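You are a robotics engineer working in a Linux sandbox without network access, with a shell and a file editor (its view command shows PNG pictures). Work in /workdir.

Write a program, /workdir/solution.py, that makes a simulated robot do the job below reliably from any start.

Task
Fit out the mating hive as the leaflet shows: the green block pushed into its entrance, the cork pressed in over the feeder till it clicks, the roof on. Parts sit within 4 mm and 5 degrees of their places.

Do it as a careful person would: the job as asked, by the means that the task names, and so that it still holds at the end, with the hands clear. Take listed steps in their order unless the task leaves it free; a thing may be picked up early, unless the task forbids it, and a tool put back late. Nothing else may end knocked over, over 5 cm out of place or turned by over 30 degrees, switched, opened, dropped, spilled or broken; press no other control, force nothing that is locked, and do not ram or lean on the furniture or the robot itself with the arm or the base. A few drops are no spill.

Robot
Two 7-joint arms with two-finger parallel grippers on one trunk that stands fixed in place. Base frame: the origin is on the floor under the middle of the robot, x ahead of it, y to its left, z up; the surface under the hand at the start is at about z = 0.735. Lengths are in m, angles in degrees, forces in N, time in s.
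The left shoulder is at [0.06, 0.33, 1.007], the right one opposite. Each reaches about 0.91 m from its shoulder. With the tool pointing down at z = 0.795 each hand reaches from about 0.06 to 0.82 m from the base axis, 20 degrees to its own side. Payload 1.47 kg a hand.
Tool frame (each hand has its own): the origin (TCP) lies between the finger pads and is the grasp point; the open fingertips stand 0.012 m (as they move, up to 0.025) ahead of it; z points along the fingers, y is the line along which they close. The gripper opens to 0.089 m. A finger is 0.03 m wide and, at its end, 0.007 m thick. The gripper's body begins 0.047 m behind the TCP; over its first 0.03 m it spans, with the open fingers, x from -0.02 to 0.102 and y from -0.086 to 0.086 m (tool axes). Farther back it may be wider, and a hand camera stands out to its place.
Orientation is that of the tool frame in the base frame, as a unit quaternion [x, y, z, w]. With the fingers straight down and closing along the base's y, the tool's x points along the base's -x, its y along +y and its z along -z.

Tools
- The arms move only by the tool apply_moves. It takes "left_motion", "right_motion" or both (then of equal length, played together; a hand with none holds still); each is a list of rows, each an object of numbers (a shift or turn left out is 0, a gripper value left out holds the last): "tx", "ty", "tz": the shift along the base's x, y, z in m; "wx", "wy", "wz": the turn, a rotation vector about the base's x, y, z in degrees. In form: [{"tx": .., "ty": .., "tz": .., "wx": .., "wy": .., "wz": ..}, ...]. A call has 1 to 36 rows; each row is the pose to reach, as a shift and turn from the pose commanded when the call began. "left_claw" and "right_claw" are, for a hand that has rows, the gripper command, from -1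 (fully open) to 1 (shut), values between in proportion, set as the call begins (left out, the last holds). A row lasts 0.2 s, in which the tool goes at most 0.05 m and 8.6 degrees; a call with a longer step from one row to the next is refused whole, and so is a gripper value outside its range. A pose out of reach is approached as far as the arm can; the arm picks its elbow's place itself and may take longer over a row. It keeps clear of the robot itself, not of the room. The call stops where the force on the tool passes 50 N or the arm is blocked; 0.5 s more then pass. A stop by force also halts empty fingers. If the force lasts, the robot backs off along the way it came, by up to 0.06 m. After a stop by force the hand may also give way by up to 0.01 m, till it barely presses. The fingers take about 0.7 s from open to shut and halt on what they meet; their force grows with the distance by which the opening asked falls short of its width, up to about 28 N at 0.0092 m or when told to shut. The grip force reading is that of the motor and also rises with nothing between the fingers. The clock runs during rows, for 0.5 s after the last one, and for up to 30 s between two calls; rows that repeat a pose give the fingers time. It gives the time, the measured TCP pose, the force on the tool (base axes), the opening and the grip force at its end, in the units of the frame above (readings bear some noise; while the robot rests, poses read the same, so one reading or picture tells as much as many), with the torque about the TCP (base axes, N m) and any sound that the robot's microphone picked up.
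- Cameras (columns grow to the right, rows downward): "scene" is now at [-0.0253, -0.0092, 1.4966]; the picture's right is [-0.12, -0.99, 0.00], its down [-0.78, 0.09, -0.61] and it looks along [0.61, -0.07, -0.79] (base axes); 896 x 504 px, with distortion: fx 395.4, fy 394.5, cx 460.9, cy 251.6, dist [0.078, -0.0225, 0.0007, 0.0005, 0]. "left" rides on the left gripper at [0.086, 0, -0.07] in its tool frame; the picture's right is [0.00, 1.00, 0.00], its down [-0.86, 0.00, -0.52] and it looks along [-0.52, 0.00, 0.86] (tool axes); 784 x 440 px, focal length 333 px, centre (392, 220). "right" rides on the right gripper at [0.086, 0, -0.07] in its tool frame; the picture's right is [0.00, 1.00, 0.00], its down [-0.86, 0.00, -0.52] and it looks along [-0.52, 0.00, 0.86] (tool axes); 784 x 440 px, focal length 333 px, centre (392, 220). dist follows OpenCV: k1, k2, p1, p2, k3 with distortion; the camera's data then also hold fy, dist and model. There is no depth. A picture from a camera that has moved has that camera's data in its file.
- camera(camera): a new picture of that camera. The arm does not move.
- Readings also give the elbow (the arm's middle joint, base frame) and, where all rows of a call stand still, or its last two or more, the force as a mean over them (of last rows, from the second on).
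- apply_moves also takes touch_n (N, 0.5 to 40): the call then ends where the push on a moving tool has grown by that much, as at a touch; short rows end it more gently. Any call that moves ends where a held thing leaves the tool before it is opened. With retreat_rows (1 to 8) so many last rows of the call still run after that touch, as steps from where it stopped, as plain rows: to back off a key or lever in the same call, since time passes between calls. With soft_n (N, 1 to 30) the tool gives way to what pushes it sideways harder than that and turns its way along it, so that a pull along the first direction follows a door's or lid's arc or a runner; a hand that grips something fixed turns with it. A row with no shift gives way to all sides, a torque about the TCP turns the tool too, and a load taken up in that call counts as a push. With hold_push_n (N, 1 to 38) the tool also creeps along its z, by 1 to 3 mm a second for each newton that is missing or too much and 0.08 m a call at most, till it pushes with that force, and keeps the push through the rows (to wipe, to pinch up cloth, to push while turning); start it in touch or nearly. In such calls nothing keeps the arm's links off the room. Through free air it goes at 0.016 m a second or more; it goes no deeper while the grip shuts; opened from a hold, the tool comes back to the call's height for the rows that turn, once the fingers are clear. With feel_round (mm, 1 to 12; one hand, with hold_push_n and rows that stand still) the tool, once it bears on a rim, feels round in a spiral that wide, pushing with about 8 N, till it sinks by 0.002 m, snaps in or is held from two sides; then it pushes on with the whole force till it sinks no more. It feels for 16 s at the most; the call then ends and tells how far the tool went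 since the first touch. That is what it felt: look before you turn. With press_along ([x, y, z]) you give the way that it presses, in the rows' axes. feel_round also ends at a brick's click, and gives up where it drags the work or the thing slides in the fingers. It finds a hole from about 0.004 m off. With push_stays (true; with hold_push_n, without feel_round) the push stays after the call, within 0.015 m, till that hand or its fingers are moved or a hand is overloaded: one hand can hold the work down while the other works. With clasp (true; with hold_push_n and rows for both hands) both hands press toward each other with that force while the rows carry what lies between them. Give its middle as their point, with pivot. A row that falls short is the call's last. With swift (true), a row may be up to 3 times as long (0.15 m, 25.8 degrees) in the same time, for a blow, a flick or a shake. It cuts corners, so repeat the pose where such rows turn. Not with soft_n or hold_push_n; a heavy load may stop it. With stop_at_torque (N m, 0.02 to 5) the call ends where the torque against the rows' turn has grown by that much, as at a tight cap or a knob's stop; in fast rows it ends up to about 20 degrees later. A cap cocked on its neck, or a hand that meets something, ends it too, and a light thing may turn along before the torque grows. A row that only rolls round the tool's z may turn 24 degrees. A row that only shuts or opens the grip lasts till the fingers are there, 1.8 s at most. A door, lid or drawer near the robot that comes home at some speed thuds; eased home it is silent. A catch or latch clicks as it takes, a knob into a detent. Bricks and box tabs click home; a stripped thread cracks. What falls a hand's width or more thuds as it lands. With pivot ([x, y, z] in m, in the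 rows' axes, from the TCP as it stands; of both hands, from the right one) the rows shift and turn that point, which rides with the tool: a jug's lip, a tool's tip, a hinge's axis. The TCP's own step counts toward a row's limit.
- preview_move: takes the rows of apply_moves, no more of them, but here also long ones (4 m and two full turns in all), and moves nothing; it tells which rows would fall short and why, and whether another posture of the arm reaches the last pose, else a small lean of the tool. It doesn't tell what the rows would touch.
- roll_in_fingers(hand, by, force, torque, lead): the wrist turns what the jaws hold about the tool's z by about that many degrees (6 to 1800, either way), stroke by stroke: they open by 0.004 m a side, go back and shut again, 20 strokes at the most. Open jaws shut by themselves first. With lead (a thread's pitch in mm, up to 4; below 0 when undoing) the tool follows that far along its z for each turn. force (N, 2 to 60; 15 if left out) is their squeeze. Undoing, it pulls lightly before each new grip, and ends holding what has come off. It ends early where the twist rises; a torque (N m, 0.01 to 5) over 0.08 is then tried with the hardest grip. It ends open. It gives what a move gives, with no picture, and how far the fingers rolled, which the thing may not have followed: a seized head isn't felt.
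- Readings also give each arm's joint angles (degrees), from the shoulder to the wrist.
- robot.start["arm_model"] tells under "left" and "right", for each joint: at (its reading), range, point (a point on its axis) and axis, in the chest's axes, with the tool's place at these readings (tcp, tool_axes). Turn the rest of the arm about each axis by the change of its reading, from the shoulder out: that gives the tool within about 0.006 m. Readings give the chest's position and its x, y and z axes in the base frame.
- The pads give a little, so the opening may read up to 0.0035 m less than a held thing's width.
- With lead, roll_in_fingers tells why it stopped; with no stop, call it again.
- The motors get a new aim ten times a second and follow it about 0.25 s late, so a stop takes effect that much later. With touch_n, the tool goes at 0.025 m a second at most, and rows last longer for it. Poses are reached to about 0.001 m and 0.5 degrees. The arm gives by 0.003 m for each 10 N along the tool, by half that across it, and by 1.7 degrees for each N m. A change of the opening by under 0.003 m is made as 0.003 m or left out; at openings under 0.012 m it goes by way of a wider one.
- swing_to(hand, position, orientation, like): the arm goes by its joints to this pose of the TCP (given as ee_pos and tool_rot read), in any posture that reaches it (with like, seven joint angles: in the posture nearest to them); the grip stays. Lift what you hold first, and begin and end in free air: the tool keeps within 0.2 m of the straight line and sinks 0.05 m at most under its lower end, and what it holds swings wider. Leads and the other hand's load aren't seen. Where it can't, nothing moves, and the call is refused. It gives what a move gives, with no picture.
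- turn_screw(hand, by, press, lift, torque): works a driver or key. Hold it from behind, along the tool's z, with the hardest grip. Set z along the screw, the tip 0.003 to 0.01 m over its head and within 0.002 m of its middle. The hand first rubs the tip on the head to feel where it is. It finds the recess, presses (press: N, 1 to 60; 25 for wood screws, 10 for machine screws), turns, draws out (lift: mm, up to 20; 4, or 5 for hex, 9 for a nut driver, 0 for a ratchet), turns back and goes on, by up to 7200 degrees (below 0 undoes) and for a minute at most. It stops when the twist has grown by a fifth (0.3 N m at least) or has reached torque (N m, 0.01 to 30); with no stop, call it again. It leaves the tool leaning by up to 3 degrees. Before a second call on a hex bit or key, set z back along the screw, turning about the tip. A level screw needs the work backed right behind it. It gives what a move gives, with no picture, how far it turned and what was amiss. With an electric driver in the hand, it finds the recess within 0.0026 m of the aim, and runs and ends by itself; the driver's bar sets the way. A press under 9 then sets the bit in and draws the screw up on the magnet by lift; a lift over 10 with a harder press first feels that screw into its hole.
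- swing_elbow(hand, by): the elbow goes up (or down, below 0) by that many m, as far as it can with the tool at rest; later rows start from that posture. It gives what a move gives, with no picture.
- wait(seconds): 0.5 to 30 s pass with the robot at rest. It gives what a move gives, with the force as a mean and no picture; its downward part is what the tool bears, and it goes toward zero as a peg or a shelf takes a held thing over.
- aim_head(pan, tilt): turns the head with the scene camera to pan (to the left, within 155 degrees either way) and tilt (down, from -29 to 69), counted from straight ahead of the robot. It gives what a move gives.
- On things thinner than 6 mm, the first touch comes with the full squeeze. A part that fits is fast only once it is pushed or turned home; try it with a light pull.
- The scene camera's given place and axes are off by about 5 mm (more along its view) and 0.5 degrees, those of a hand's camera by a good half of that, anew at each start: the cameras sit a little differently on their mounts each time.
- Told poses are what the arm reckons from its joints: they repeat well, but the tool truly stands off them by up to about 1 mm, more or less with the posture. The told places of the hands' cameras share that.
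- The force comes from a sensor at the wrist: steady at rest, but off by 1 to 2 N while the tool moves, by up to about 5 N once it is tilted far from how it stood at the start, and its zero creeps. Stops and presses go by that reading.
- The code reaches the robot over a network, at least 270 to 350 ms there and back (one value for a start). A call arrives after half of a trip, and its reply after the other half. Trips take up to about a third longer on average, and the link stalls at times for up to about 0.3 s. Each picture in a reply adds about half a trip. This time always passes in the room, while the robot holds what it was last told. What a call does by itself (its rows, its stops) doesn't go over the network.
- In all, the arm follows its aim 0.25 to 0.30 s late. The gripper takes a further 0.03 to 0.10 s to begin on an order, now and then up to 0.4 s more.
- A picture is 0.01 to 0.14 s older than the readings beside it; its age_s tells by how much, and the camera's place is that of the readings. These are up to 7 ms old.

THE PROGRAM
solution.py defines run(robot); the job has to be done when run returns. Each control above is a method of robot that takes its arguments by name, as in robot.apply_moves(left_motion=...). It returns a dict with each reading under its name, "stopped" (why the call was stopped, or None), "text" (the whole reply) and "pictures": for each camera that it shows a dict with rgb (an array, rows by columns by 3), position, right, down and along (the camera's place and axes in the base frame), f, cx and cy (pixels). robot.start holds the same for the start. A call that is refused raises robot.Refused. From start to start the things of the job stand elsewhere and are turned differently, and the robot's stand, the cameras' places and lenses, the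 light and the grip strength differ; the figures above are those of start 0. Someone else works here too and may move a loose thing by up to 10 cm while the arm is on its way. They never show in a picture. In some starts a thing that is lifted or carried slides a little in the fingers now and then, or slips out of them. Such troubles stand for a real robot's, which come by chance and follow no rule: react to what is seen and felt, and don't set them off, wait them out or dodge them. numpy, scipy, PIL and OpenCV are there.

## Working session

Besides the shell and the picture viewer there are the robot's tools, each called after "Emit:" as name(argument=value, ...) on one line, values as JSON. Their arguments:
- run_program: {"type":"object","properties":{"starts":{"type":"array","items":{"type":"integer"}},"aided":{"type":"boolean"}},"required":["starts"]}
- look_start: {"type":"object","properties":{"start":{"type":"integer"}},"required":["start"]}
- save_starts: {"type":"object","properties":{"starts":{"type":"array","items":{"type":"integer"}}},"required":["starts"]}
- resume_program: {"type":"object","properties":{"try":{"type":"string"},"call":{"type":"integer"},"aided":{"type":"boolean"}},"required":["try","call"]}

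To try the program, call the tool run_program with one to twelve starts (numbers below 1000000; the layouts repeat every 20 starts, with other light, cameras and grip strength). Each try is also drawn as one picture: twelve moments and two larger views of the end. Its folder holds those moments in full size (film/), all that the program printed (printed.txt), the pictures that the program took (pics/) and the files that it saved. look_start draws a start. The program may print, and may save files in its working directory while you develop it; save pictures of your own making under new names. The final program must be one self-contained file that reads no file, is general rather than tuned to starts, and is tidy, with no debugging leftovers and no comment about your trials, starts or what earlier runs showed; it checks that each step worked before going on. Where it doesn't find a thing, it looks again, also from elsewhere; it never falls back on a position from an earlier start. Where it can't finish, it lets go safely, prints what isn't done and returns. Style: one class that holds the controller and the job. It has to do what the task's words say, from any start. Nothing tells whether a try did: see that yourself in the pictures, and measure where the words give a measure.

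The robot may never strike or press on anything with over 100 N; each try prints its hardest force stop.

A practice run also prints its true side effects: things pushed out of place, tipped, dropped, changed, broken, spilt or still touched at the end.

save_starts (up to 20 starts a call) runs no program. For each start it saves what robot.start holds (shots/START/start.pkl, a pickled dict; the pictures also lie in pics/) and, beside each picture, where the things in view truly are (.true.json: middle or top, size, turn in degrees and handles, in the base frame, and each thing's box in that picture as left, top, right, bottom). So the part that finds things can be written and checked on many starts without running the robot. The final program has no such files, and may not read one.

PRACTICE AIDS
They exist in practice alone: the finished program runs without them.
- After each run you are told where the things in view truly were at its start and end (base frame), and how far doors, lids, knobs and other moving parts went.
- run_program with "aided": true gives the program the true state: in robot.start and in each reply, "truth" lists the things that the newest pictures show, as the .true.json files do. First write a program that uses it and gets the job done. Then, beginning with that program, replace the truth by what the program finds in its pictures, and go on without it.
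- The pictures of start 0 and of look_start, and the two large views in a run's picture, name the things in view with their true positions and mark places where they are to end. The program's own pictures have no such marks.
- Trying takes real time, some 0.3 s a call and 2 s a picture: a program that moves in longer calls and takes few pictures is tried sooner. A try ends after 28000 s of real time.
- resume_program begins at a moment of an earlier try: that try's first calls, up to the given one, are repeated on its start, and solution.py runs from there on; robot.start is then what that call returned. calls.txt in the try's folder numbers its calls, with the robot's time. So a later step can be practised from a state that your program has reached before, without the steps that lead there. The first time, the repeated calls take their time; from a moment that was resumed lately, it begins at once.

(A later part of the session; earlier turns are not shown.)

```bash
cd /workdir && sed -n 1,520p solution.py
```

```text
"""Fits out the mating hive: entrance block, queen excluder, feeder, frames, crown board, cork, roof.

Every thing has a model made of convex solids. The models are matched to the pictures to find the
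things, and they are used to choose grasps that leave room for the hand. Lengths are in mm, angles
in degrees, forces in N; a pose is a 4 x 4 matrix.
"""
from contextlib import suppress
from functools import cache
from itertools import combinations, islice, product
from types import SimpleNamespace as Record

import cv2
import numpy as np
from numpy.linalg import inv, norm
from scipy.spatial import ConvexHull
from scipy.spatial.transform import Rotation


# ---------------------------------------------------------------- geometry

def pose(shift=(0, 0, 0), turn=(0, 0, 0)):
    """The pose with this origin and this rotation vector."""
    matrix = np.eye(4)
    matrix[:3, :3] = cv2.Rodrigues(np.radians(turn, dtype=float))[0]
    matrix[:3, 3] = shift
    return matrix


def shifted(x=0, y=0, z=0):
    return pose((x, y, z))


def turned(x=0, y=0, z=0):
    return pose(turn=(x, y, z))


def turn_of(matrix):
    return Rotation.from_matrix(matrix[:3, :3]).as_rotvec(degrees=True)


def yaw_of(matrix):
    return np.degrees(np.arctan2(matrix[1, 0], matrix[0, 0]))


def slant(matrix):
    """The angle between a pose's z axis and the vertical."""
    return np.degrees(np.arccos(np.clip(matrix[2, 2], -1, 1)))


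def apart(a, b):
    """The distance and the angle between two poses."""
    return norm(a[:3, 3] - b[:3, 3]), norm(turn_of(inv(a) @ b))


def near(a, b, distance, angle):
    return bool(norm(a[:3, 3] - b[:3, 3]) < distance and apart(a, b)[1] < angle)


def changed(record, **fields):
    return Record(**{**vars(record), **fields})


def carried(matrix, points):
    return np.asarray(points, float) @ matrix[:3, :3].T + matrix[:3, 3]


def unit(vectors):
    return vectors / (norm(vectors, axis=-1, keepdims=True) + 1e-12)


def box(x, y, z):
    """Corners of a box; each extent is a pair of limits or a half width."""
    return np.array(list(product(*[(-e, e) if np.isscalar(e) else e for e in (x, y, z)])), float)


def drum(radius, z, x=0):
    """Corners of an upright cylinder between the two heights z."""
    angles = np.radians(np.arange(0, 360, 15))
    return np.array([(x + radius * np.cos(a), radius * np.sin(a), h) for a in angles for h in z])


def make_shape(solids, spacing=3.0):
    """Turns (colour, corners) solids into face planes and points along the edges."""
    planes, colours, owner, points, tangents = [], [], [], [], []
    for index, (colour, corners) in enumerate(solids):
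        faces = ConvexHull(corners).equations
        faces = faces[np.unique(faces.round(4) + 0.0, axis=0, return_index=True)[1]]
        planes += list(faces)
        colours += [list(COLOURS).index(colour)] * len(faces)
        owner += [index] * len(faces)
        on_face = np.abs(corners @ faces[:, :3].T + faces[:, 3]) < 1e-3
        for a, b in combinations(range(len(corners)), 2):
            if np.sum(on_face[a] & on_face[b]) >= 2:
                edge = corners[b] - corners[a]
                count = max(1, round(norm(edge) / spacing))
                points += [corners[a] + edge * (k + 0.5) / count for k in range(count)]
                tangents += [unit(edge)] * count
    planes, corners = np.array(planes), np.vstack([corners for _, corners in solids])
    low, high = corners.min(0), corners.max(0)
    return Record(normals=planes[:, :3], offsets=-planes[:, 3], colours=np.array(colours),
                  owner=np.array(owner), first=np.searchsorted(owner, range(len(solids))),
                  points=np.array(points), tangents=np.array(tangents), corners=corners,
                  low=low, high=high, middle=(low + high) / 2)


def cast(shape, in_camera, rays):
    """Depth at which each camera ray meets the shape (or inf), and the face it meets (or -1)."""
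    to_shape = inv(in_camera)
    origin, rays = to_shape[:3, 3], rays @ to_shape[:3, :3].T + 1e-9
    depth, face = np.full(len(rays), np.inf), np.full(len(rays), -1)
    bounds = np.sort([(shape.low - origin) / rays, (shape.high - origin) / rays], axis=0)
    close = np.flatnonzero(np.maximum(bounds[0].max(1), 0) < bounds[1].min(1))
    if len(close):
        slope = rays[close] @ shape.normals.T + 1e-12
        cross = (shape.offsets - shape.normals @ origin) / slope
        inward = np.where(slope < 0, cross, -np.inf)
        enter = np.maximum.reduceat(inward, shape.first, axis=1)
        leave = np.minimum.reduceat(np.where(slope > 0, cross, np.inf), shape.first, axis=1)
        enter[(enter >= leave) | (enter <= 0)] = np.inf
        depth[close] = enter.min(1)
        face[close] = np.where(shape.owner == enter.argmin(1)[:, None], inward, -np.inf).argmax(1)
        face[np.isinf(depth)] = -1
    return depth, face


def room(points, shape, where, enough=25.0):
    """How far the nearest of the points keeps from a shape, up to `enough`."""
    local = (points - where[:3, 3]) @ where[:3, :3]
    local = local[np.all((local > shape.low - enough) & (local < shape.high + enough), axis=1)]
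    if not len(local):
        return enough
    outside = np.maximum.reduceat(local @ shape.normals.T - shape.offsets, shape.first, axis=1)
    return min(enough, outside.min())


# ---------------------------------------------------------------- the things

# Mean and spread of each colour's tint: red over green, blue over green and lightness (see tint_of).
COLOURS = {
    "blue": ((-0.47, 0.54, 0.0), (0.11, 0.13, 1.3)),
    "red": ((1.9, -0.14, -1.0), (0.42, 0.14, 0.9)),
    "green": ((-0.93, -0.54, -0.7), (0.17, 0.14, 0.9)),
    "yellow": ((0.28, -1.39, -0.1), (0.09, 0.2, 0.9)),
    "felt": ((-0.33, -0.01, -0.5), (0.07, 0.06, 0.45)),
    "pine": ((0.32, -0.48, 0.4), (0.08, 0.08, 1.1)),
    "ply": ((0.29, -0.44, -0.4), (0.07, 0.08, 1.0)),
    "beech": ((0.5, -0.43, -0.3), (0.07, 0.08, 1.0)),
    "cork": ((0.49, -0.48, 0.1), (0.07, 0.07, 0.8)),
    "wax": ((0.58, -1.3, -1.0), (0.12, 0.3, 0.8)),
    "steel": ((-0.06, 0.15, 0.2), (0.11, 0.14, 1.4)),
    "white": ((-0.04, 0.04, 0.7), (0.1, 0.1, 0.9)),
    "black": ((-0.05, 0.12, -1.5), (0.1, 0.1, 0.5)),
    "hole": ((0.3, -0.15, -1.7), (0.3, 0.18, 0.55)),
    "table": ((0.34, -0.15, -0.8), (0.08, 0.06, 0.45)),
}
COLOUR_MEANS, COLOUR_SPREADS = np.transpose(list(COLOURS.values()), (1, 0, 2))

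TABLE = 735
# The hive's x runs toward the feeder's bay, and the entrance is in the wall at -y.
RIM, LEDGE, FLOOR = 126, 118, 12
ENTRANCE_X, RAILS_X, FEEDER_X, HOLE_X = -35, 45, 76.5, 77
HIVE_NOTCHES = (19, -15, -49, -83)
RACK_NOTCHES = (63, 21, -21, -63)


def hive_solids():
    door = (ENTRANCE_X - 25, ENTRANCE_X + 25)
    solids = [("ply", box(114, 68, (0, FLOOR))),
              ("yellow", box((-85, 15), (-108, -68), (0, FLOOR))),
              ("blue", box((-114, door[0]), (-68, -52), (FLOOR, 102))),
              ("blue", box(door, (-68, -52), (31, 102))),
              ("blue", box((door[1], 114), (-68, -52), (FLOOR, 102))),
              ("blue", box(114, (52, 68), (FLOOR, 102)))]
    teeth = np.reshape(sorted([-107, 107] + [x + e for x in HIVE_NOTCHES for e in (-9, 9)]), (-1, 2))
    for side in (-1, 1):
        ledge = (52 * side, 61 * side)
        solids += [("blue", box((102 * side, 114 * side), 52, (FLOOR, 102))),
                   ("blue", box((107 * side, 114 * side), 61, (102, RIM))),
                   ("blue", box(114, (61 * side, 68 * side), (102, RIM))),
                   ("ply", box((102 * side, 107 * side), 52, (102, LEDGE)))]
        solids += [("ply", box((RAILS_X + 3 * s, RAILS_X + 6.5 * s), (47 * side, 52 * side), (FLOOR, 102)))
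                   for s in (-1, 1)]
        solids += [("ply", np.vstack([box((a, b), ledge, (102, LEDGE - 2)),
                                      box((a + 2, b - 2), ledge, [LEDGE])])) for a, b in teeth]
    return solids


def frame_solids():
    return [("pine", box(8, 60, (-14, 0))), ("pine", box(7, 40.5, (-96, -91))),
            ("pine", box(7, (-47, -40.5), (-96, -14))), ("pine", box(7, (40.5, 47), (-96, -14))),
            ("wax", box(1, 40.5, (-91, -14)))]


def excluder_solids():
    return [("steel", box(2, 51, (-103, 0)))]


def rack_solids():
    solids = [("beech", box((-88, 131), 66, (0, 10)))]
    teeth = np.reshape(sorted([-87, 87] + [x + e for x in RACK_NOTCHES for e in (-10.5, 10.5)]), (-1, 2))
    for side in (-1, 1):
        rail = (52 * side, 66 * side)
        solids += [("beech", box(87, rail, (85, 100))),
                   ("beech", box((109 + 4.5 * side, 109 + 14 * side), 45, (10, 35)))]
        solids += [("beech", box(tuple(x), rail, (100, 104))) for x in teeth]
        solids += [("beech", box(tuple(x), rail, (10, 85))) for x in teeth[[0, -1]]]
    return solids


def feeder_solids():
    solids = [("red", box(20, 47, (0, 3))), ("white", box(20, 5, (58, 102)))]
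    for side in (-1, 1):
        solids += [("red", box((20 * side, 23 * side), 50, (0, 102))),
                   ("red", box(20, (47 * side, 50 * side), (0, 102)))]
    return solids


def block_solids():
    return [("green", np.vstack([box(29, (-19, 3), (0.9, 21.1)), box(29, (-18.1, 2.1), (0, 22))])),
            ("green", np.vstack([box(24, (2, 17.5), (0, 18)), box(22, [19], (1.5, 16.5))]))]


def board_solids():
    return [("pine", box(106, 60, (0, 6))), ("beech", box(40, 9, (6, 24))),
            ("hole", drum(11, (1, 6.02), HOLE_X))]


def cork_solids():
    return [("cork", np.vstack([drum(15, (6, 22.5)), drum(13.6, [24])])), ("cork", drum(10.5, (0, 6)))]


def roof_solids():
    solids = [("white", np.vstack([box(123, 77, (0, 34)), box(123, [0], [58])])),
              ("white", box(128, 9, (60, 82)))]
    return solids + [("felt", np.vstack([box(128, [0], (59, 63)), box(128, [y], (33.5, 37.5))]))
                     for y in (-83, 83)]


def leaflet_solids():
    return [("white", np.vstack([box(210, (-97, -92), [4]), box(210, (53, 58), [265])]))]


def fingertip(opening):
    """How far the fingertips stand ahead of the TCP; the fingers swing on links 55 long."""
    return np.sqrt(55 ** 2 - (opening / 2 - 8.9) ** 2) - 30.5


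def finger_solids(opening):
    """For each finger its pad, plate, rib, joint and link; the link's knuckle swings out as the fingers shut."""
    out, back = 54.5 - 0.133 * opening, -65 - 0.18 * opening
    link = np.vstack([box(9, (8, 22), [-50]), box(9, [out], (back - 3, back + 5)), box(9, [out - 28], [back - 20])])
    pieces = (box(15.2, (0.4, 2), (-38, -0.5)), box(16.3, (2, 6.9), (-37, -2.7)),
              box(10.8, (6.9, 12), (-45, -11)), box(17, (5, 19), (-54, -38)), link)
    return [("black", (corners + (0, opening / 2, fingertip(opening))) * (1, side, 1))
            for side in (-1, 1) for corners in pieces]


def wrist_solids():
    """The gripper's body, the wrist and its bulge behind it, and the hand camera on its bracket."""
    return [("white", np.vstack([box(20, 50, [-47]), box(25, 52, [-85]), drum(37, [-150])])),
            ("white", drum(39, (-290, -150))),
            ("white", box((-54, -20), 19, (-150, -82))),
            ("black", np.vstack([box([20], 22, (-110, -67)), box([97], 15, (-100, -66)),
                                 box([105], 15, (-95, -82))]))]


# ---------------------------------------------------------------- vision

# How far a pose may be off, along and about x, y and z.
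STANDING = (30, 30, 0.5, 0.08, 0.08, 10)
FLAT = (30, 30, 0.01, 0.01, 0.01, 0.01)
SEATED = (1, 1, 1, 0.5, 0.5, 0.7)
BESIDE = (5, 5, 1, 0.5, 0.5, 2)
ANYHOW = (8, 8, 8, 8, 8, 8)


def tint_of(rgb):
    """Red over green and blue over green, both made independent of the exposure, the lightness, and the glare."""
    level = np.log((np.clip(rgb, 0, 255) + 12) / (275 - np.clip(rgb, 0, 255)))
    light = level.mean(-1, keepdims=True)
    glare = np.clip((rgb.max(-1, keepdims=True) - 215) / 40, 0, 1) ** 2
    return np.concatenate([(level[..., ::2] - level[..., 1:2]) * np.exp(-light / 4), light, glare], -1)


def likeness(tint, colour):
    """From 0 to 1: how well a tint suits a colour, given by name or by index. Glare makes a tint vaguer."""
    index = list(COLOURS).index(colour) if isinstance(colour, str) else colour
    spread = COLOUR_SPREADS[index] * (1 + 1.5 * tint[..., 3:])
    distance = np.sum(((tint[..., :3] - COLOUR_MEANS[index]) / spread) ** 2, -1)
    return 1 / (1 + (distance / 6) ** 3)


def make_view(picture, gains, tint_error):
    """A picture as a pinhole view. `hiders` lists the (shape, pose) pairs that may stand in the way."""
    where = np.eye(4)
    axes = np.column_stack([picture["right"], picture["down"], picture["along"]])
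    where[:3, :3], where[:3, 3] = Rotation.from_matrix(axes).as_matrix(), 1000 * np.array(picture["position"])
    focal = np.array([picture["f"], picture.get("fy", picture["f"])])
    centre = np.array([picture["cx"], picture["cy"]]) - 0.5
    rgb = np.asarray(picture["rgb"], float)
    rgb = np.float32(rgb * gains ** (1 - (rgb / 255) ** 6))
    if picture.get("dist") is not None:
        lens = np.array([[focal[0], 0, centre[0]], [0, focal[1], centre[1]], [0, 0, 1]])
        rgb = cv2.undistort(rgb, lens, np.array(picture["dist"], float))
    return Record(told=where, pose=where, focal=focal, centre=centre, rgb=cv2.GaussianBlur(rgb, (0, 0), 0.6),
                  size=np.array(rgb.shape[1::-1]), cast=tint_error, hiders=[])


def project(view, points):
    return points[..., :2] / np.maximum(points[..., 2:], 1) * view.focal + view.centre


def rays_through(view, pixels):
    return np.column_stack([(pixels - view.centre) / view.focal, np.ones(len(pixels))])


def on_level(view, pixels, height):
    """Where the rays through these pixels come down to a height."""
    rays = rays_through(view, pixels) @ view.pose[:3, :3].T
    return view.pose[:3, 3] + rays * (height - view.pose[2, 3]) / np.minimum(rays[:, 2:], -1e-3)


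def inside(view, pixels, border=0):
    return np.all((pixels >= border) & (pixels <= view.size - 1 - border), axis=-1)


def sample(view, pixels):
    return cv2.remap(view.rgb, pixels.astype(np.float32), None, cv2.INTER_CUBIC, borderMode=cv2.BORDER_REPLICATE)


def pixel_grid(low, high, step):
    return np.stack(np.meshgrid(*[np.arange(a, b + step / 2, step) for a, b in zip(low, high)]), -1)


def table_tint(view):
    """By how much the commonest tint on the table is off that of its wood."""
    pixels = pixel_grid((0, 0), view.size - 1, 4)
    off = tint_of(sample(view, pixels))[..., :3].reshape(-1, 3) - COLOURS["table"][0]
    spots = on_level(view, pixels.reshape(-1, 2), TABLE)
    off = off[np.all(np.abs(spots[:, :2] - (480, -150)) < (220, 550), axis=1)]
    off = off[np.abs(off[:, 2]) <= max(1.1, np.quantile(np.abs(off[:, 2]), 0.5))]
    commonest = max(off[::len(off) // 60 + 1], key=lambda one: np.all(np.abs(off - one) < (0.1, 0.08, 0.5), 1).sum())
    return np.r_[np.median(off[np.all(np.abs(off - commonest) < (0.2, 0.16, 1), axis=1)], axis=0), 0]


def colour_balance(picture):
    """The gains that take a camera's colour cast away, and the error of tint that remains."""
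    gains, error = np.ones(3), np.zeros(4)
    for _ in range(4):
        gains *= np.exp(0.8 * (error[:2].sum() / 3 - np.array([error[0], 0, error[1]])))
        error = table_tint(make_view(picture, gains, error))
    return gains, error


def known_scene(view, pixels):
    """Depth and colour of the nearest of the view's hiders at each pixel; beyond them lies the table."""
    rays, to_camera = rays_through(view, pixels), inv(view.pose)
    depths, colours = np.full(len(pixels), np.inf), np.full(len(pixels), list(COLOURS).index("table"))
    for shape, where in view.hiders:
        depth, face = cast(shape, to_camera @ where, rays)
        nearer = depth < depths
        depths[nearer], colours[nearer] = depth[nearer], shape.colours[face[nearer]]
    return depths, colours


def depth_of(view, pixels):
    return known_scene(view, pixels)[0]


def expected_edges(view, shape, in_camera):
    """The edge points of a shape that should show plainly, with the faces on their two sides."""
    points = carried(in_camera, shape.points)
    index = np.flatnonzero((points[:, 2] > 20) & inside(view, project(view, points), 5))
    pixels, depth = project(view, points[index]), points[index, 2]
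    along = unit(project(view, points[index] + 0.1 * shape.tangents[index] @ in_camera[:3, :3].T) - pixels)
    across = along[:, ::-1] * (-1, 1)
    hits = [cast(shape, in_camera, rays_through(view, pixels + step * across)) for step in (-1.5, -0.03, 0.03, 1.5)]
    faces = np.array([face for _, face in hits])
    colours, normals = np.where(faces < 0, -1, shape.colours[faces]), shape.normals[faces]
    same = (colours[1:] == colours[:-1]) & ((faces[1:] < 0) | (np.sum(normals[1:] * normals[:-1], -1) > 0.6))
    upward = normals @ (view.pose @ in_camera)[2, :3]
    lighter = upward[3] - upward[0]
    plain = (same[0] & same[2] & (faces[1] != faces[2]) & (np.minimum(hits[1][0], hits[2][0]) > depth - 1)
             & ((colours[0] != colours[3]) | (np.abs(lighter) > 0.5)))
    for step in (-3, 3):
        plain[plain] = depth_of(view, (pixels + step * across)[plain]) > depth[plain] - 2
    return Record(points=shape.points[index[plain]], pixels=pixels[plain], along=along[plain],
                  across=across[plain], colours=colours[[0, 3]][:, plain], lighter=lighter[plain])


def find_edges(view, shape, in_camera, reach):
    """Looks up to `reach` pixels across each expected edge for a step between the right colours."""
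    edges = expected_edges(view, shape, in_camera)
    edges.strength = np.zeros(len(edges.pixels))
    if not len(edges.pixels):
        return edges
    steps = np.arange(-reach - 2.5, reach + 2.6, 0.5)
    line = edges.pixels[:, None] + steps[:, None] * edges.across[:, None]
    rgb = np.mean([sample(view, line + k * edges.along[:, None]) for k in (-1.5, -0.5, 0.5, 1.5)], axis=0)
    tint = tint_of(rgb) - view.cast
    before, after, steps = tint[:, :-8], tint[:, 8:], steps[4:-4]
    slope = norm(rgb[:, 5:-3] - rgb[:, 3:-5] + (rgb[:, 6:-2] - rgb[:, 2:-6]) / 2, axis=2) / 2
    first, second = edges.colours[:, :, None]
    suits = (np.where(first < 0, 1 - 0.7 * likeness(before, second), likeness(before, first))
             * np.where(second < 0, 1 - 0.7 * likeness(after, first), likeness(after, second))
             * ((first != second) | ((after - before)[..., 2] * edges.lighter[:, None] > 0)))
    peak = np.pad((slope[:, 1:-1] >= slope[:, 2:]) & (slope[:, 1:-1] > slope[:, :-2]), ((0, 0), (1, 1)))
    strength = peak * np.clip((slope - 3) / (slope + 12), 0, 1) * suits ** 0.4
    best = np.clip((strength * np.exp(-0.4 * (steps / reach) ** 2)).argmax(1), 1, len(steps) - 2)
    rows = np.arange(len(best))
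    left, top, right = (slope[rows, best + k] for k in (-1, 0, 1))
    offset = steps[best] + 0.25 * np.clip((left - right) / (left - 2 * top + right - 1e-9), -1, 1)
    edges.pixels = edges.pixels + offset[:, None] * edges.across
    edges.strength = strength[rows, best]
    return edges


def unknown(start, spread):
    """A pose to be fitted; `spread` tells how far it may shift along and turn about its own axes."""
    return Record(start=start, pose=start, spread=np.array(spread, float))


def chained(links):
    matrix = np.eye(4)
    for link in links:
        matrix = matrix @ getattr(link, "pose", link)
    return matrix


def edge_errors(unknowns, view, chain, edges):
    """The edges' errors in pixels, and how these change with the unknown poses."""
    points = carried(chained(chain), edges.points)
    errors = np.sum((project(view, points) - edges.pixels) * edges.across, axis=1)
    pull = edges.across * view.focal / points[:, 2:]
    pull = np.column_stack([pull, -np.sum(pull * points[:, :2], axis=1) / points[:, 2]])
    slopes = np.zeros((len(points), 6 * len(unknowns)))
    for (slot, item), (place, link) in product(enumerate(unknowns), enumerate(chain, 1)):
        if link is item:
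            local = pull @ chained(chain[:place])[:3, :3]
            lever = carried(chained(chain[place:]), edges.points)
            slopes[:, 6 * slot:6 * slot + 6] = np.hstack([local, np.radians(np.cross(lever, local))])
    return errors, slopes


def adjust(unknowns, sightings, reaches=(8, 4, 2, 2)):
    """Moves the unknown poses till the models lie on the pictures' edges.

    A sighting is (view, shape, chain); the product of its chain of poses and unknowns is
    the shape's pose in the camera. Gives, for each, the share and the number of edge points met.
    """
    stiffness = np.concatenate([item.spread for item in unknowns]) ** -2.0
    for reach in reaches:
        found = [find_edges(view, shape, chained(chain), reach) for view, shape, chain in sightings]
        for scale in reach * np.array([0.8, 0.5, 0.35, 0.25, 0.25]):
            drift = [inv(item.start) @ item.pose for item in unknowns]
            gradient = stiffness * np.concatenate([np.r_[d[:3, 3], turn_of(d)] for d in drift])
            curvature, met = np.diag(stiffness), []
            for (view, _, chain), edges in zip(sightings, found):
                errors, slopes = edge_errors(unknowns, view, chain, edges)
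                weights = 2 * edges.strength ** 2 / (1 + (errors / scale) ** 2) ** 2
                curvature += slopes.T @ (slopes * weights[:, None])
                gradient += slopes.T @ (errors * weights)
                met.append((np.abs(errors) < 1) & (edges.strength > 0.15))
            steps = -np.linalg.solve(curvature, gradient).reshape(-1, 6)
            for item, step in zip(unknowns, steps):
                item.pose = item.pose @ pose(step[:3], step[3:])
    return [Record(share=m.sum() / max(len(m), 1), count=int(m.sum()), expected=len(m)) for m in met]


def colour_match(view, shape, where):
    """How well the picture has the shape's colours where it should show (0 to 1), and how much of it shows."""
    in_camera = inv(view.pose) @ where
    corners = np.clip(project(view, carried(in_camera, shape.corners)), -view.size / 2, 1.5 * view.size)
    pixels = pixel_grid(corners.min(0), corners.max(0), max(np.ptp(corners, axis=0).max() / 45, 0.5)).reshape(-1, 2)
    depth, face = cast(shape, in_camera, rays_through(view, pixels))
    shows = (face >= 0) & inside(view, pixels) & (depth < depth_of(view, pixels) + 1)
    if shows.sum() < 10:
        return 0.0, 0.0
    tint = tint_of(sample(view, pixels[None, shows]))[0] - view.cast
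    return likeness(tint, shape.colours[face[shows]]).mean(), shows.sum() / np.sum(face >= 0)


def patches(view, colour):
    """Middles of the patches of a colour that known things don't account for, the largest first."""
    pixels = pixel_grid((0, 0), view.size - 2, 2)
    mask = likeness(tint_of(sample(view, pixels)) - view.cast, colour) > 0.5
    known = np.zeros(mask.shape, np.uint8)
    known[mask] = np.isfinite(depth_of(view, pixels[mask]))
    mask = (mask & (cv2.dilate(known, np.ones((3, 3))) == 0)).astype(np.uint8)
    mask = cv2.morphologyEx(mask, cv2.MORPH_OPEN, np.ones((2, 2)))
    _, _, stats, middles = cv2.connectedComponentsWithStats(cv2.morphologyEx(mask, cv2.MORPH_CLOSE, np.ones((5, 5))))
    areas = 4 * stats[1:, cv2.CC_STAT_AREA]
    return [(2 * middles[1 + k], areas[k]) for k in np.argsort(-areas)]


def distinct(poses, distance, angle):
    """Those of the poses that aren't near an earlier one."""
    chosen = []
    for where in poses:
        if not any(near(where, other, distance, angle) for other in chosen):
            chosen.append(where)
            yield where


def standing_poses(view, shape, colour, yaws):
    """Rough poses at which the shape, standing on the table, covers patches of its colour."""
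    results, tried = [], []
    for pixel, area in patches(view, colour):
        spot = on_level(view, pixel[None], TABLE + shape.middle[2])[0]
        size = norm(shape.high - shape.low) / 2
        radius = size * view.focal[0] / carried(inv(view.pose), spot)[2]
        if area < 0.02 * radius ** 2 or norm(spot[:2]) > 1100 or any(norm(spot - s) < size / 2 for s in tried):
            continue
        tried.append(spot)
        step = radius / 15
        window = pixel_grid(pixel - 19 * step, pixel + 19 * step, step)
        field = pixel_grid(pixel - 31 * step, pixel + 31 * step, step)
        tint = tint_of(sample(view, field)) - view.cast
        free = inside(view, field) & np.isinf(depth_of(view, field.reshape(-1, 2))).reshape(field.shape[:2])
        gains = {c: ((likeness(tint, c) - 0.5) * free).astype(np.float32) for c in set(shape.colours)}
```

```bash
cd /workdir && sed -n 520,900p solution.py
```

```text
        gains = {c: ((likeness(tint, c) - 0.5) * free).astype(np.float32) for c in set(shape.colours)}
        rays = rays_through(view, window.reshape(-1, 2))
        for yaw in yaws:
            standing = turned(z=yaw) @ pose(-shape.middle)
            face = cast(shape, inv(view.pose) @ pose(spot) @ standing, rays)[1].reshape(window.shape[:2])
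            drawn = np.where(face < 0, -1, shape.colours[face])
            score = sum(cv2.matchTemplate(gain, (drawn == c).astype(np.float32), cv2.TM_CCORR)
                        for c, gain in gains.items())
            _, best, _, corner = cv2.minMaxLoc(score)
            moved = on_level(view, (pixel + (np.array(corner) - 12) * step)[None], spot[2])[0]
            results.append((best, pose(moved) @ standing))
        if len(tried) == 5:
            break
    ranked = [where for score, where in sorted(results, key=lambda result: -result[0]) if score > 0]
    return list(distinct(ranked, 30, 25))[:4]


def levelled(shape, start, spread):
    """The chain for fitting a shape whose spread is given about its middle, with z along the vertical."""
    level = pose(carried(start, shape.middle), (0, 0, yaw_of(start)))
    return [unknown(level, spread), inv(level) @ start]


def match(views, shape, start, spread=STANDING, reaches=(10, 6, 3, 2)):
    """Fits a shape from a rough pose and rates how well the pictures bear it out."""
    chain = levelled(shape, start, spread)
    found = adjust(chain[:1], [(view, shape, [inv(view.pose)] + chain) for view in views], reaches)
    count, expected = np.sum([(f.count, f.expected) for f in found], axis=0)
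    colours, shown = np.transpose([colour_match(view, shape, chained(chain)) for view in views])
    return Record(pose=chained(chain), count=count, expected=expected, share=count / max(expected, 1),
                  colour=colours @ shown / (shown.sum() + 1e-9), shown=shown.max())


def vagueness(view, shape, where, spread):
    """How uncertain a fit of the shape in this view would be in its worst direction."""
    chain = [inv(view.pose)] + levelled(shape, where, spread)
    slopes = edge_errors(chain[1:2], view, chain, expected_edges(view, shape, chained(chain)))[1]
    return np.sqrt(np.diag(inv(slopes.T @ slopes + np.diag(chain[1].spread ** -2.0))).max())


def best_of(results):
    return max(filter(None, results), key=lambda r: r.share * r.colour * r.shown ** 0.3, default=None)


def right_way_round(views, shape, result):
    """A match, or the one half a turn from it where the pictures speak clearly for that."""
    other = match(views, shape, result.pose @ turned(z=180))
    return other if 3 * other.count - other.expected > 3 * result.count - result.expected + 10 else result


def quarter_turns(shape, where):
    """The four poses in which a shape with square broad faces has the same outline."""
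    return [where @ pose(shape.middle, (turn, 0, 0)) @ pose(-shape.middle) for turn in range(0, 360, 90)]


def web_right_way(views, shape, where):
    """Of the feeder's quarter turns, the one whose white web shows where it should, or at least isn't missing."""
    web = make_shape([solid for solid in feeder_solids() if solid[0] == "white"])

    def evidence(option):
        found = [colour_match(changed(view, hiders=view.hiders + [(shape, option)]), web, option) for view in views]
        return sum((colour - 0.3) * shown for colour, shown in found)

    return max(quarter_turns(shape, where), key=evidence)


def slots_right_way(views, shape, where):
    """Of the excluder's quarter turns, the one that suits its slots."""
    y, z = pixel_grid((-48, -100), (48, -3), 1).reshape(-1, 2).T
    slotted = (np.abs((y + 43.5) % 29 - 14.5) < 12) & ((z + 19.1) % 8.3 < 4.2) & (np.abs(z + 54.4) < 40) & (abs(y) < 42)

    def contrast(option, view):
        side = 2 * np.sign(carried(inv(option), view.pose[:3, 3])[0])
        points = carried(inv(view.pose) @ option, np.column_stack([np.full(len(y), side), y, z]))
        pixels = project(view, points)
        shows = inside(view, pixels) & (depth_of(view, pixels) > points[:, 2])
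        light = tint_of(sample(view, pixels[None]))[0, shows, 2]
        return -np.sum((light - light.mean()) * slotted[shows]) if shows.any() else 0

    return max(quarter_turns(shape, where),
               key=lambda option: sum(contrast(option, view) for view in views) + 30 * option[2, 2])


def skin_of(shape, random, count=220):
    """Points strewn over what shows of a shape from six sides, with their faces and the area of each."""
    size = shape.high - shape.low
    area = 2 * np.sum(np.prod(size) / size) / count
    points, faces = [], []
    for axis, side in product(range(3), (-1, 1)):
        eye = shape.middle + 1e4 * side * np.eye(3)[axis]
        rays = random.uniform(shape.low, shape.high, (int(np.prod(size) / size[axis] / area) + 1, 3)) - eye
        depth, face = cast(shape, pose(-eye), rays)
        points.append(eye + rays[face >= 0] * depth[face >= 0, None])
        faces.append(face[face >= 0])
    return np.vstack(points) - shape.middle, np.concatenate(faces), area


def evidence_in(view, colours):
    """Maps of half the size: the known things' depth, and how much better than theirs each colour suits."""
    pixels = pixel_grid((0, 0), view.size - 2, 2)
    tint = tint_of(sample(view, pixels)) - view.cast
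    depth, known = (values.reshape(pixels.shape[:2]) for values in known_scene(view, pixels.reshape(-1, 2)))
    explained = np.maximum(likeness(tint, known), 0.35)
    spots = on_level(view, pixels.reshape(-1, 2), TABLE + 60).reshape(*pixels.shape[:2], 3)
    on_table = np.all(np.abs(spots[..., :2] - (500, -100)) < (330, 620), axis=-1)
    gains = np.array([(likeness(tint, colour) - explained) * on_table for colour in colours])
    return Record(depth=depth, gains=np.pad(gains[:, 1:-1, 1:-1], ((0, 0), (1, 1), (1, 1))))


def tumbled_poses(views, shape, around, radius):
    """Rough poses, in any attitude and within `radius` of a point, that explain what else is in the views."""
    random = np.random.default_rng(0)
    points, faces, area = skin_of(shape, random)
    colours, kinds = np.unique(shape.colours[faces], return_inverse=True)
    maps = [evidence_in(view, colours) for view in views]

    def worth(middles, turns):
        axes = turns.as_matrix().transpose(0, 2, 1)
        spots, normals = points @ axes + middles[:, None], shape.normals[faces] @ axes
        sunk = np.maximum(TABLE - 2 - spots[..., 2].min(1), 0) + np.maximum(norm(middles - around, axis=1) - radius, 0)
        total = -40 * area * sunk / 10
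        for view, evidence in zip(views, maps):
            local = (spots - view.pose[:3, 3]) @ view.pose[:3, :3]
            facing = np.maximum(-np.sum(normals @ view.pose[:3, :3] * unit(local), axis=-1), 0)
            column, row = np.clip(project(view, local) / 2 + 0.5, 0, view.size // 2 - 1).astype(int).transpose(2, 0, 1)
            shows = local[..., 2] < evidence.depth[row, column] + 2
            total += area * np.sum(evidence.gains[kinds, row, column] * facing * shows, axis=1)
        return total

    middles = []
    for view, evidence in zip(views, maps):
        pixels = 2 * np.argwhere(cv2.blur(evidence.gains.max(0), (3, 3)) > 0.3)[:, ::-1]
        pixels = pixels[random.integers(len(pixels), size=20000)] if len(pixels) else pixels
        middles.append(on_level(view, pixels, TABLE + 170 * random.random((len(pixels), 1)) ** 1.5))
    middles = random.permutation(np.vstack(middles))
    middles = middles[norm(middles - around, axis=1) < radius][:8000]
    if not len(middles):
        return []
    rests = Rotation.create_group("O")
    turns = (Rotation.from_rotvec(random.normal(size=(len(middles), 3)) * (0.25, 0.25, 0))
             * Rotation.from_rotvec(random.random((len(middles), 1)) * (0, 0, np.pi / 2))
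             * rests[random.integers(len(rests), size=len(middles))])
    scores = worth(middles, turns)
    for keep, step in zip((400, 300, 200, 150, 100, 80, 60, 60, 60, 60), np.geomspace(1, 0.15, 10)):
        parents = np.repeat(np.argsort(-scores)[:keep], 4000 // keep).reshape(-1, 4000 // keep)
        noise = random.normal(size=(*parents.shape, 6)) * step * (np.arange(parents.shape[1]) > 0)[:, None]
        middles = middles[parents.ravel()] + noise.reshape(-1, 6)[:, :3] * norm(shape.high - shape.low) / 12
        turns = Rotation.from_rotvec(0.25 * noise.reshape(-1, 6)[:, 3:]) * turns[parents.ravel()]
        scores = worth(middles, turns)
        best = scores.reshape(parents.shape).argmax(1) + np.arange(len(parents)) * parents.shape[1]
        middles, turns, scores = middles[best], turns[best], scores[best]
    ranked = [pose(middles[k], turns[k].as_rotvec(degrees=True)) @ pose(-shape.middle)
              for k in np.argsort(-scores) if scores[k] > 0]
    return list(distinct(ranked, 12, 15))[:10]


def find_leaflet(views):
    """The pose at which the leaflet's foot and sides have white within them and the table without."""
    marks = [(x, 18 * side, side) for x in range(-180, 181, 72) for side in (-1, 1)]
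    marks += [((210 - 18 * side) * end, up, side) for end in (-1, 1) for up in (40, 80, 120, 160) for side in (-1, 1)]
    across, up, side = np.transpose(marks)
    points = np.column_stack([across, 0.5 * up - 97, 0.866 * up + TABLE + 4])
    spots = np.pad(pixel_grid((500, -600), (1100, 400), 12).reshape(-1, 2), ((0, 0), (0, 1)))
    yaws = np.arange(-130, -49, 4)
    scores = np.zeros((len(yaws), len(spots)))
    for view in views:
        tint = tint_of(view.rgb) - view.cast
        paper = likeness(tint, "white") - likeness(tint, "table")
        for score, yaw in zip(scores, yaws):
            pixels = project(view, carried(inv(view.pose), carried(turned(z=yaw), points) + spots[:, None]))
            score += cv2.remap(paper, pixels.astype(np.float32), None, cv2.INTER_LINEAR) @ side
    turn, spot = np.unravel_index(scores.argmax(), scores.shape)
    return pose(spots[spot] + (0, 0, TABLE), (0, 0, yaws[turn])) if scores.max() > 15 else None


# ---------------------------------------------------------------- the hand and its grips

OPEN = 88.8
MOST_LEAN = 52
SHOULDERS = {"left": np.array([60.0, 330, 1007]), "right": np.array([60.0, -330, 1007])}
CAMERA = shifted(86.3, 0, -70.1) @ turned(y=-31.17) @ turned(z=90)
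DOWN = turned(y=180)
SIDES = [turned(x=90), turned(x=-90), turned(y=90), turned(y=-90)]
RACK_PLACES = {"excluder": shifted(109, 0, 113),
               **{f"frame {k}": shifted(x, 0, 114) for k, x in enumerate(RACK_NOTCHES, 1)}}


def raised(where, height):
    return shifted(z=height) @ where


def spun(where, angle):
    """A pose turned about the vertical through its own origin."""
    return pose(where[:3, 3], (0, 0, angle)) @ pose(-where[:3, 3]) @ where


def between(a, b, share):
    middle = a @ pose(turn=share * turn_of(inv(a) @ b))
    middle[:3, 3] = a[:3, 3] + share * (b[:3, 3] - a[:3, 3])
    return middle


def nearest_on(path, where):
    """The pose along a path that lies nearest to the given one."""
    poses = [between(a, b, share) for a, b in zip(path, path[1:]) for share in np.linspace(0, 1, 21)]
    return min(poses, key=lambda p: norm((p - where)[:3, 3]))


def heading(tool):
    """The way along the table in which the hand camera looks."""
    return np.degrees(np.arctan2(-tool[0, 1], tool[1, 1]))


def lean(tool):
    return 180 - slant(tool)


def bearing(side, tool):
    way = tool[:3, 3] - SHOULDERS[side]
    return np.degrees(np.arctan2(way[1], way[0]))


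def twist(side, tool):
    """How far the wrist is rolled from the middle of its range."""
    return (heading(tool) - bearing(side, tool)) % 360 - 180


def stretch(side, tool):
    """The distance from the shoulder to the joint that bends the wrist; 649 is the straight arm."""
    way = carried(inv(tool), SHOULDERS[side])
    return np.hypot(way[2] + 247, norm(way[:2]) - 76)


def strain(side, tool):
    """How awkward a pose is for an arm; infinite where it is out of reach."""
    span, roll, wrist = stretch(side, tool), abs(twist(side, tool)), carried(tool, (0, 0, -247))
    cramped = wrist[0] < 85 or norm(wrist[:2] - SHOULDERS[side][:2] * (1, -1)) < 225
    if not 150 < span < 634 or roll > 168 or lean(tool) > MOST_LEAN or cramped:
        return np.inf
    return (max(span - 590, 0) / 25) ** 2 + (max(220 - span, 0) / 35) ** 2 + (roll / 150) ** 6


@cache
def finger_shape(opening):
    return make_shape(finger_solids(opening), 5.0)


@cache
def wrist_points():
    return make_shape(wrist_solids(), 9.0).points


@cache
def hand_corners():
    return np.vstack([corners for _, corners in finger_solids(OPEN) + finger_solids(0) + wrist_solids()])


def grips(point, across, width, opening, tilts=(0,), cost=0.0):
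    """Grips from above that shut along the direction `across` on a point 10 behind the fingertips."""
    tcp = shifted(z=10 - fingertip(width))
    return [Record(tool=pose(point) @ turned(z=across + flip) @ DOWN @ turned(y=tilt) @ tcp,
                   width=width, opening=opening, cost=cost + (tilt / 30) ** 2, slanted=False)
            for flip in (-90, 90) for tilt in tilts]


def slanted_grips(point, across, width, opening, tilts=range(-180, 180, 15), backs=(0, 6, 12)):
    """Grips for a part that has fallen over, with the fingers stopping some way short of the point."""
    return [changed(grip, tool=grip.tool @ shifted(z=-back), cost=3 + back / 10, slanted=True)
            for grip in grips(point, across, width, opening, tilts) for back in backs]


def approach(tool, grip):
    """The pose from which the fingers go in for a grip, and to which they come back."""
    way = -tool[:3, 2] if grip.slanted else unit((0, 0, 1) - tool[:3, 1] * tool[2, 1])
    return pose(25 * way) @ tool


def wall_grips():
    """Grips on the hive's walls, and on its rim alone for when it is full."""
    tilts, places = (0, 15, 30, -15), list(product((-65, -30, 0, 30), (-1, 1)))
    found = [grips((x, 60 * side, RIM - 22), 90, 16, 40, tilts, abs(x) / 100) for x, side in places]
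    found += [grips((x, 64.5 * side, RIM + 4), 90, 7, 24, cost=3 + abs(x) / 100) for x, side in places]
    return sum(found + [grips((108 * side, 0, RIM - 22), 0, 12, 40, tilts, 1) for side in (-1, 1)], [])


def block_grips():
    by_ends = [grips((0, y, z), 0, 58, opening, (0, -8, -12, -16, -22, -28, 15, 30), (z - 15) / 6 + (80 - opening) / 20)
               for y in (-8, -17, -20) for z in (15, 19) for opening in (80, 68)]
    return sum(by_ends + [grips((0, 0, z), 90, 38, 50, (0, 15, 30), 1 + (z - 13) / 6) for z in (13, 18)], [])


def frame_grips():
    return sum([grips((0, y, 2 + tilt / 12), 0, 16, 28, [tilt], abs(y) / 15)
                for y in (0, -20, 20) for tilt in (0, 15, 30, 40)], [])


def cork_grips():
    return sum([grips((0, 0, 18.5 + tilt / 5), across, 30, 44, [tilt])
                for across in range(0, 180, 20) for tilt in (0, 15, 30)], [])


def bar_grips(point, along, width):
    """Grips on a frame's bar that runs along the given axis. They come from a face and stop short of the wax."""
    found = []
    for side, tilt in product((-1, 1), (25, 35, 40, 45, 50, 55, 65, 90, 115, 130, 135, 140)):
        back = 10 + (2.3 + 15.2 * abs(np.cos(np.radians(tilt)))) / np.sin(np.radians(tilt))
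        found += slanted_grips((0, 0, 0), 90, width, width + 14, [side * tilt], [back])
    return [changed(grip, tool=pose(point, (90 * (along == "y"), 0, 0)) @ grip.tool) for grip in found]


def edge_grips(shape, width):
    """Grips on the two faces of a frame or the excluder, from all round."""
    rim = [(0, y, z) for y in (-40, 0, 40) for z in shape.middle[2] + np.array((-41, 0, 41))]
    return [grip for point in rim for grip in slanted_grips(point, 0, width, width + 16, backs=[0])
            if grip.tool[:3, 2] @ (shape.middle - point) > 25]


def rescue_grips(name, shape):
    """Further grips for a part that doesn't stand upright."""
    found = []
    if name == "block":
        found = [slanted_grips((0, -6, 11), 0, 58, 74), slanted_grips((0, 0, 10), 90, 38, 52)]
    elif name == "cork":
        found = [slanted_grips((0, 0, 14), across, 30, 44, backs=(4, 10)) for across in range(0, 180, 20)]
    elif name == "feeder":
        found = [slanted_grips((0, y, z), 0, 46, 62, backs=[0]) for y in (-35, 0, 35) for z in (15, 50, 87)]
        found += [slanted_grips((0, 0, z), 90, 10, 30, (-50, -45, -40, 40, 45, 50), [0]) for z in (108, 111)]
    elif name == "excluder":
        found = [edge_grips(shape, 4)]
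    elif name.startswith("frame"):
        found = [bar_grips((0, y, z), "z", 6.5) for y in (-43.75, 43.75) for z in (-40, -55, -70)]
        found += [bar_grips((0, 0, -7), "y", 14), bar_grips((0, 0, -93.5), "y", 5), edge_grips(shape, 15)]
    return sum(found, [])


def drags(name, shape):
    """Poses with the open fingertips just over a broad face of a part that can lie too flat to be gripped."""
    faces = [pose(shape.middle, (0, turn, 0)) @ shifted(z=shape.high[0] + 2 + fingertip(56)) for turn in (-90, 90)]
    return [Record(tool=face @ turned(z=yaw) @ DOWN, width=None, opening=56, cost=0.0, slanted=True)
            for face in faces if name == "feeder" for yaw in range(0, 360, 30)]


def laid_flat(shape, where):
    """The nearest pose in which a shape lies on the table on one of its broad faces."""
    face = where[:3, 0] * np.sign(where[2, 0])
    flat = pose(turn=unit(np.cross(face, (0, 0, 1))) * np.degrees(np.arccos(min(face[2], 1)))) @ where
    middle = carried(where, shape.middle)
    return pose((*middle[:2], TABLE + shape.high[0]), turn_of(flat)) @ pose(-shape.middle)


def make_things():
    """All things by name, the parts in the leaflet's order.

    `seats` are a part's right poses in the hive, `turns` the yaws at which it looks the same and
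    `sides` the turns that lay it on a side. A thing that sits in another has that as its `base`, and
    its pose there as its `place`. `aside` is how far the hand has to move sideways to see past the
    part. A part that touches down within `slack` of its seat is in. One that got lost has `last`,
    where its middle was, and is marked as `fallen` if it may lie anyhow; then its `rescue` grips and
    `drags` may be used too.
    """
    def thing(name, solids, spacing, colour, handles=(), seat=None, turns=(0,), aside=0, slack=4, sides=SIDES):
        shape = make_shape(solids, spacing)
        return Record(name=name, solids=solids, shape=shape, colour=colour, turns=turns, sides=sides,
                      grips=list(handles), rescue=rescue_grips(name, shape), drags=drags(name, shape),
                      aside=aside, slack=slack,
                      seats=[pose(seat, (0, 0, turn)) for turn in turns] if seat else [],
                      pose=None, base=None, place=None, last=None, fallen=False, fitted=False)

    things = {item.name: item for item in [
        thing("hive", hive_solids(), 4, "blue", wall_grips()),
        thing("rack", rack_solids(), 6, "pine"),
        thing("leaflet", leaflet_solids(), 8, "white"),
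        thing("block", block_solids(), 2, "green", block_grips(), (ENTRANCE_X, -71.2, FLOOR)),
        thing("excluder", excluder_solids(), 2, "steel", grips((0, 0, -12), 0, 4, 22, (0, 10, 18, 30)),
              (RAILS_X, 0, FLOOR + 103), (0, 180), slack=16, sides=SIDES[:2]),
        thing("feeder", feeder_solids(), 3, "red", grips((0, 0, 88), 90, 10, 34, (0, 8)),
              (FEEDER_X, 0, FLOOR), (0, 180), slack=16),
        *[thing(f"frame {k}", frame_solids(), 2.5, "pine", frame_grips(),
                (x, 0, 116), (0, 180), slack=7, sides=SIDES[2:]) for k, x in enumerate(HIVE_NOTCHES, 1)],
        thing("board", board_solids(), 3, "pine", grips((0, 0, 19), 90, 18, 40) + grips((0, 0, 22), 90, 18, 40, [15]),
              (0, 0, LEDGE), aside=90),
```

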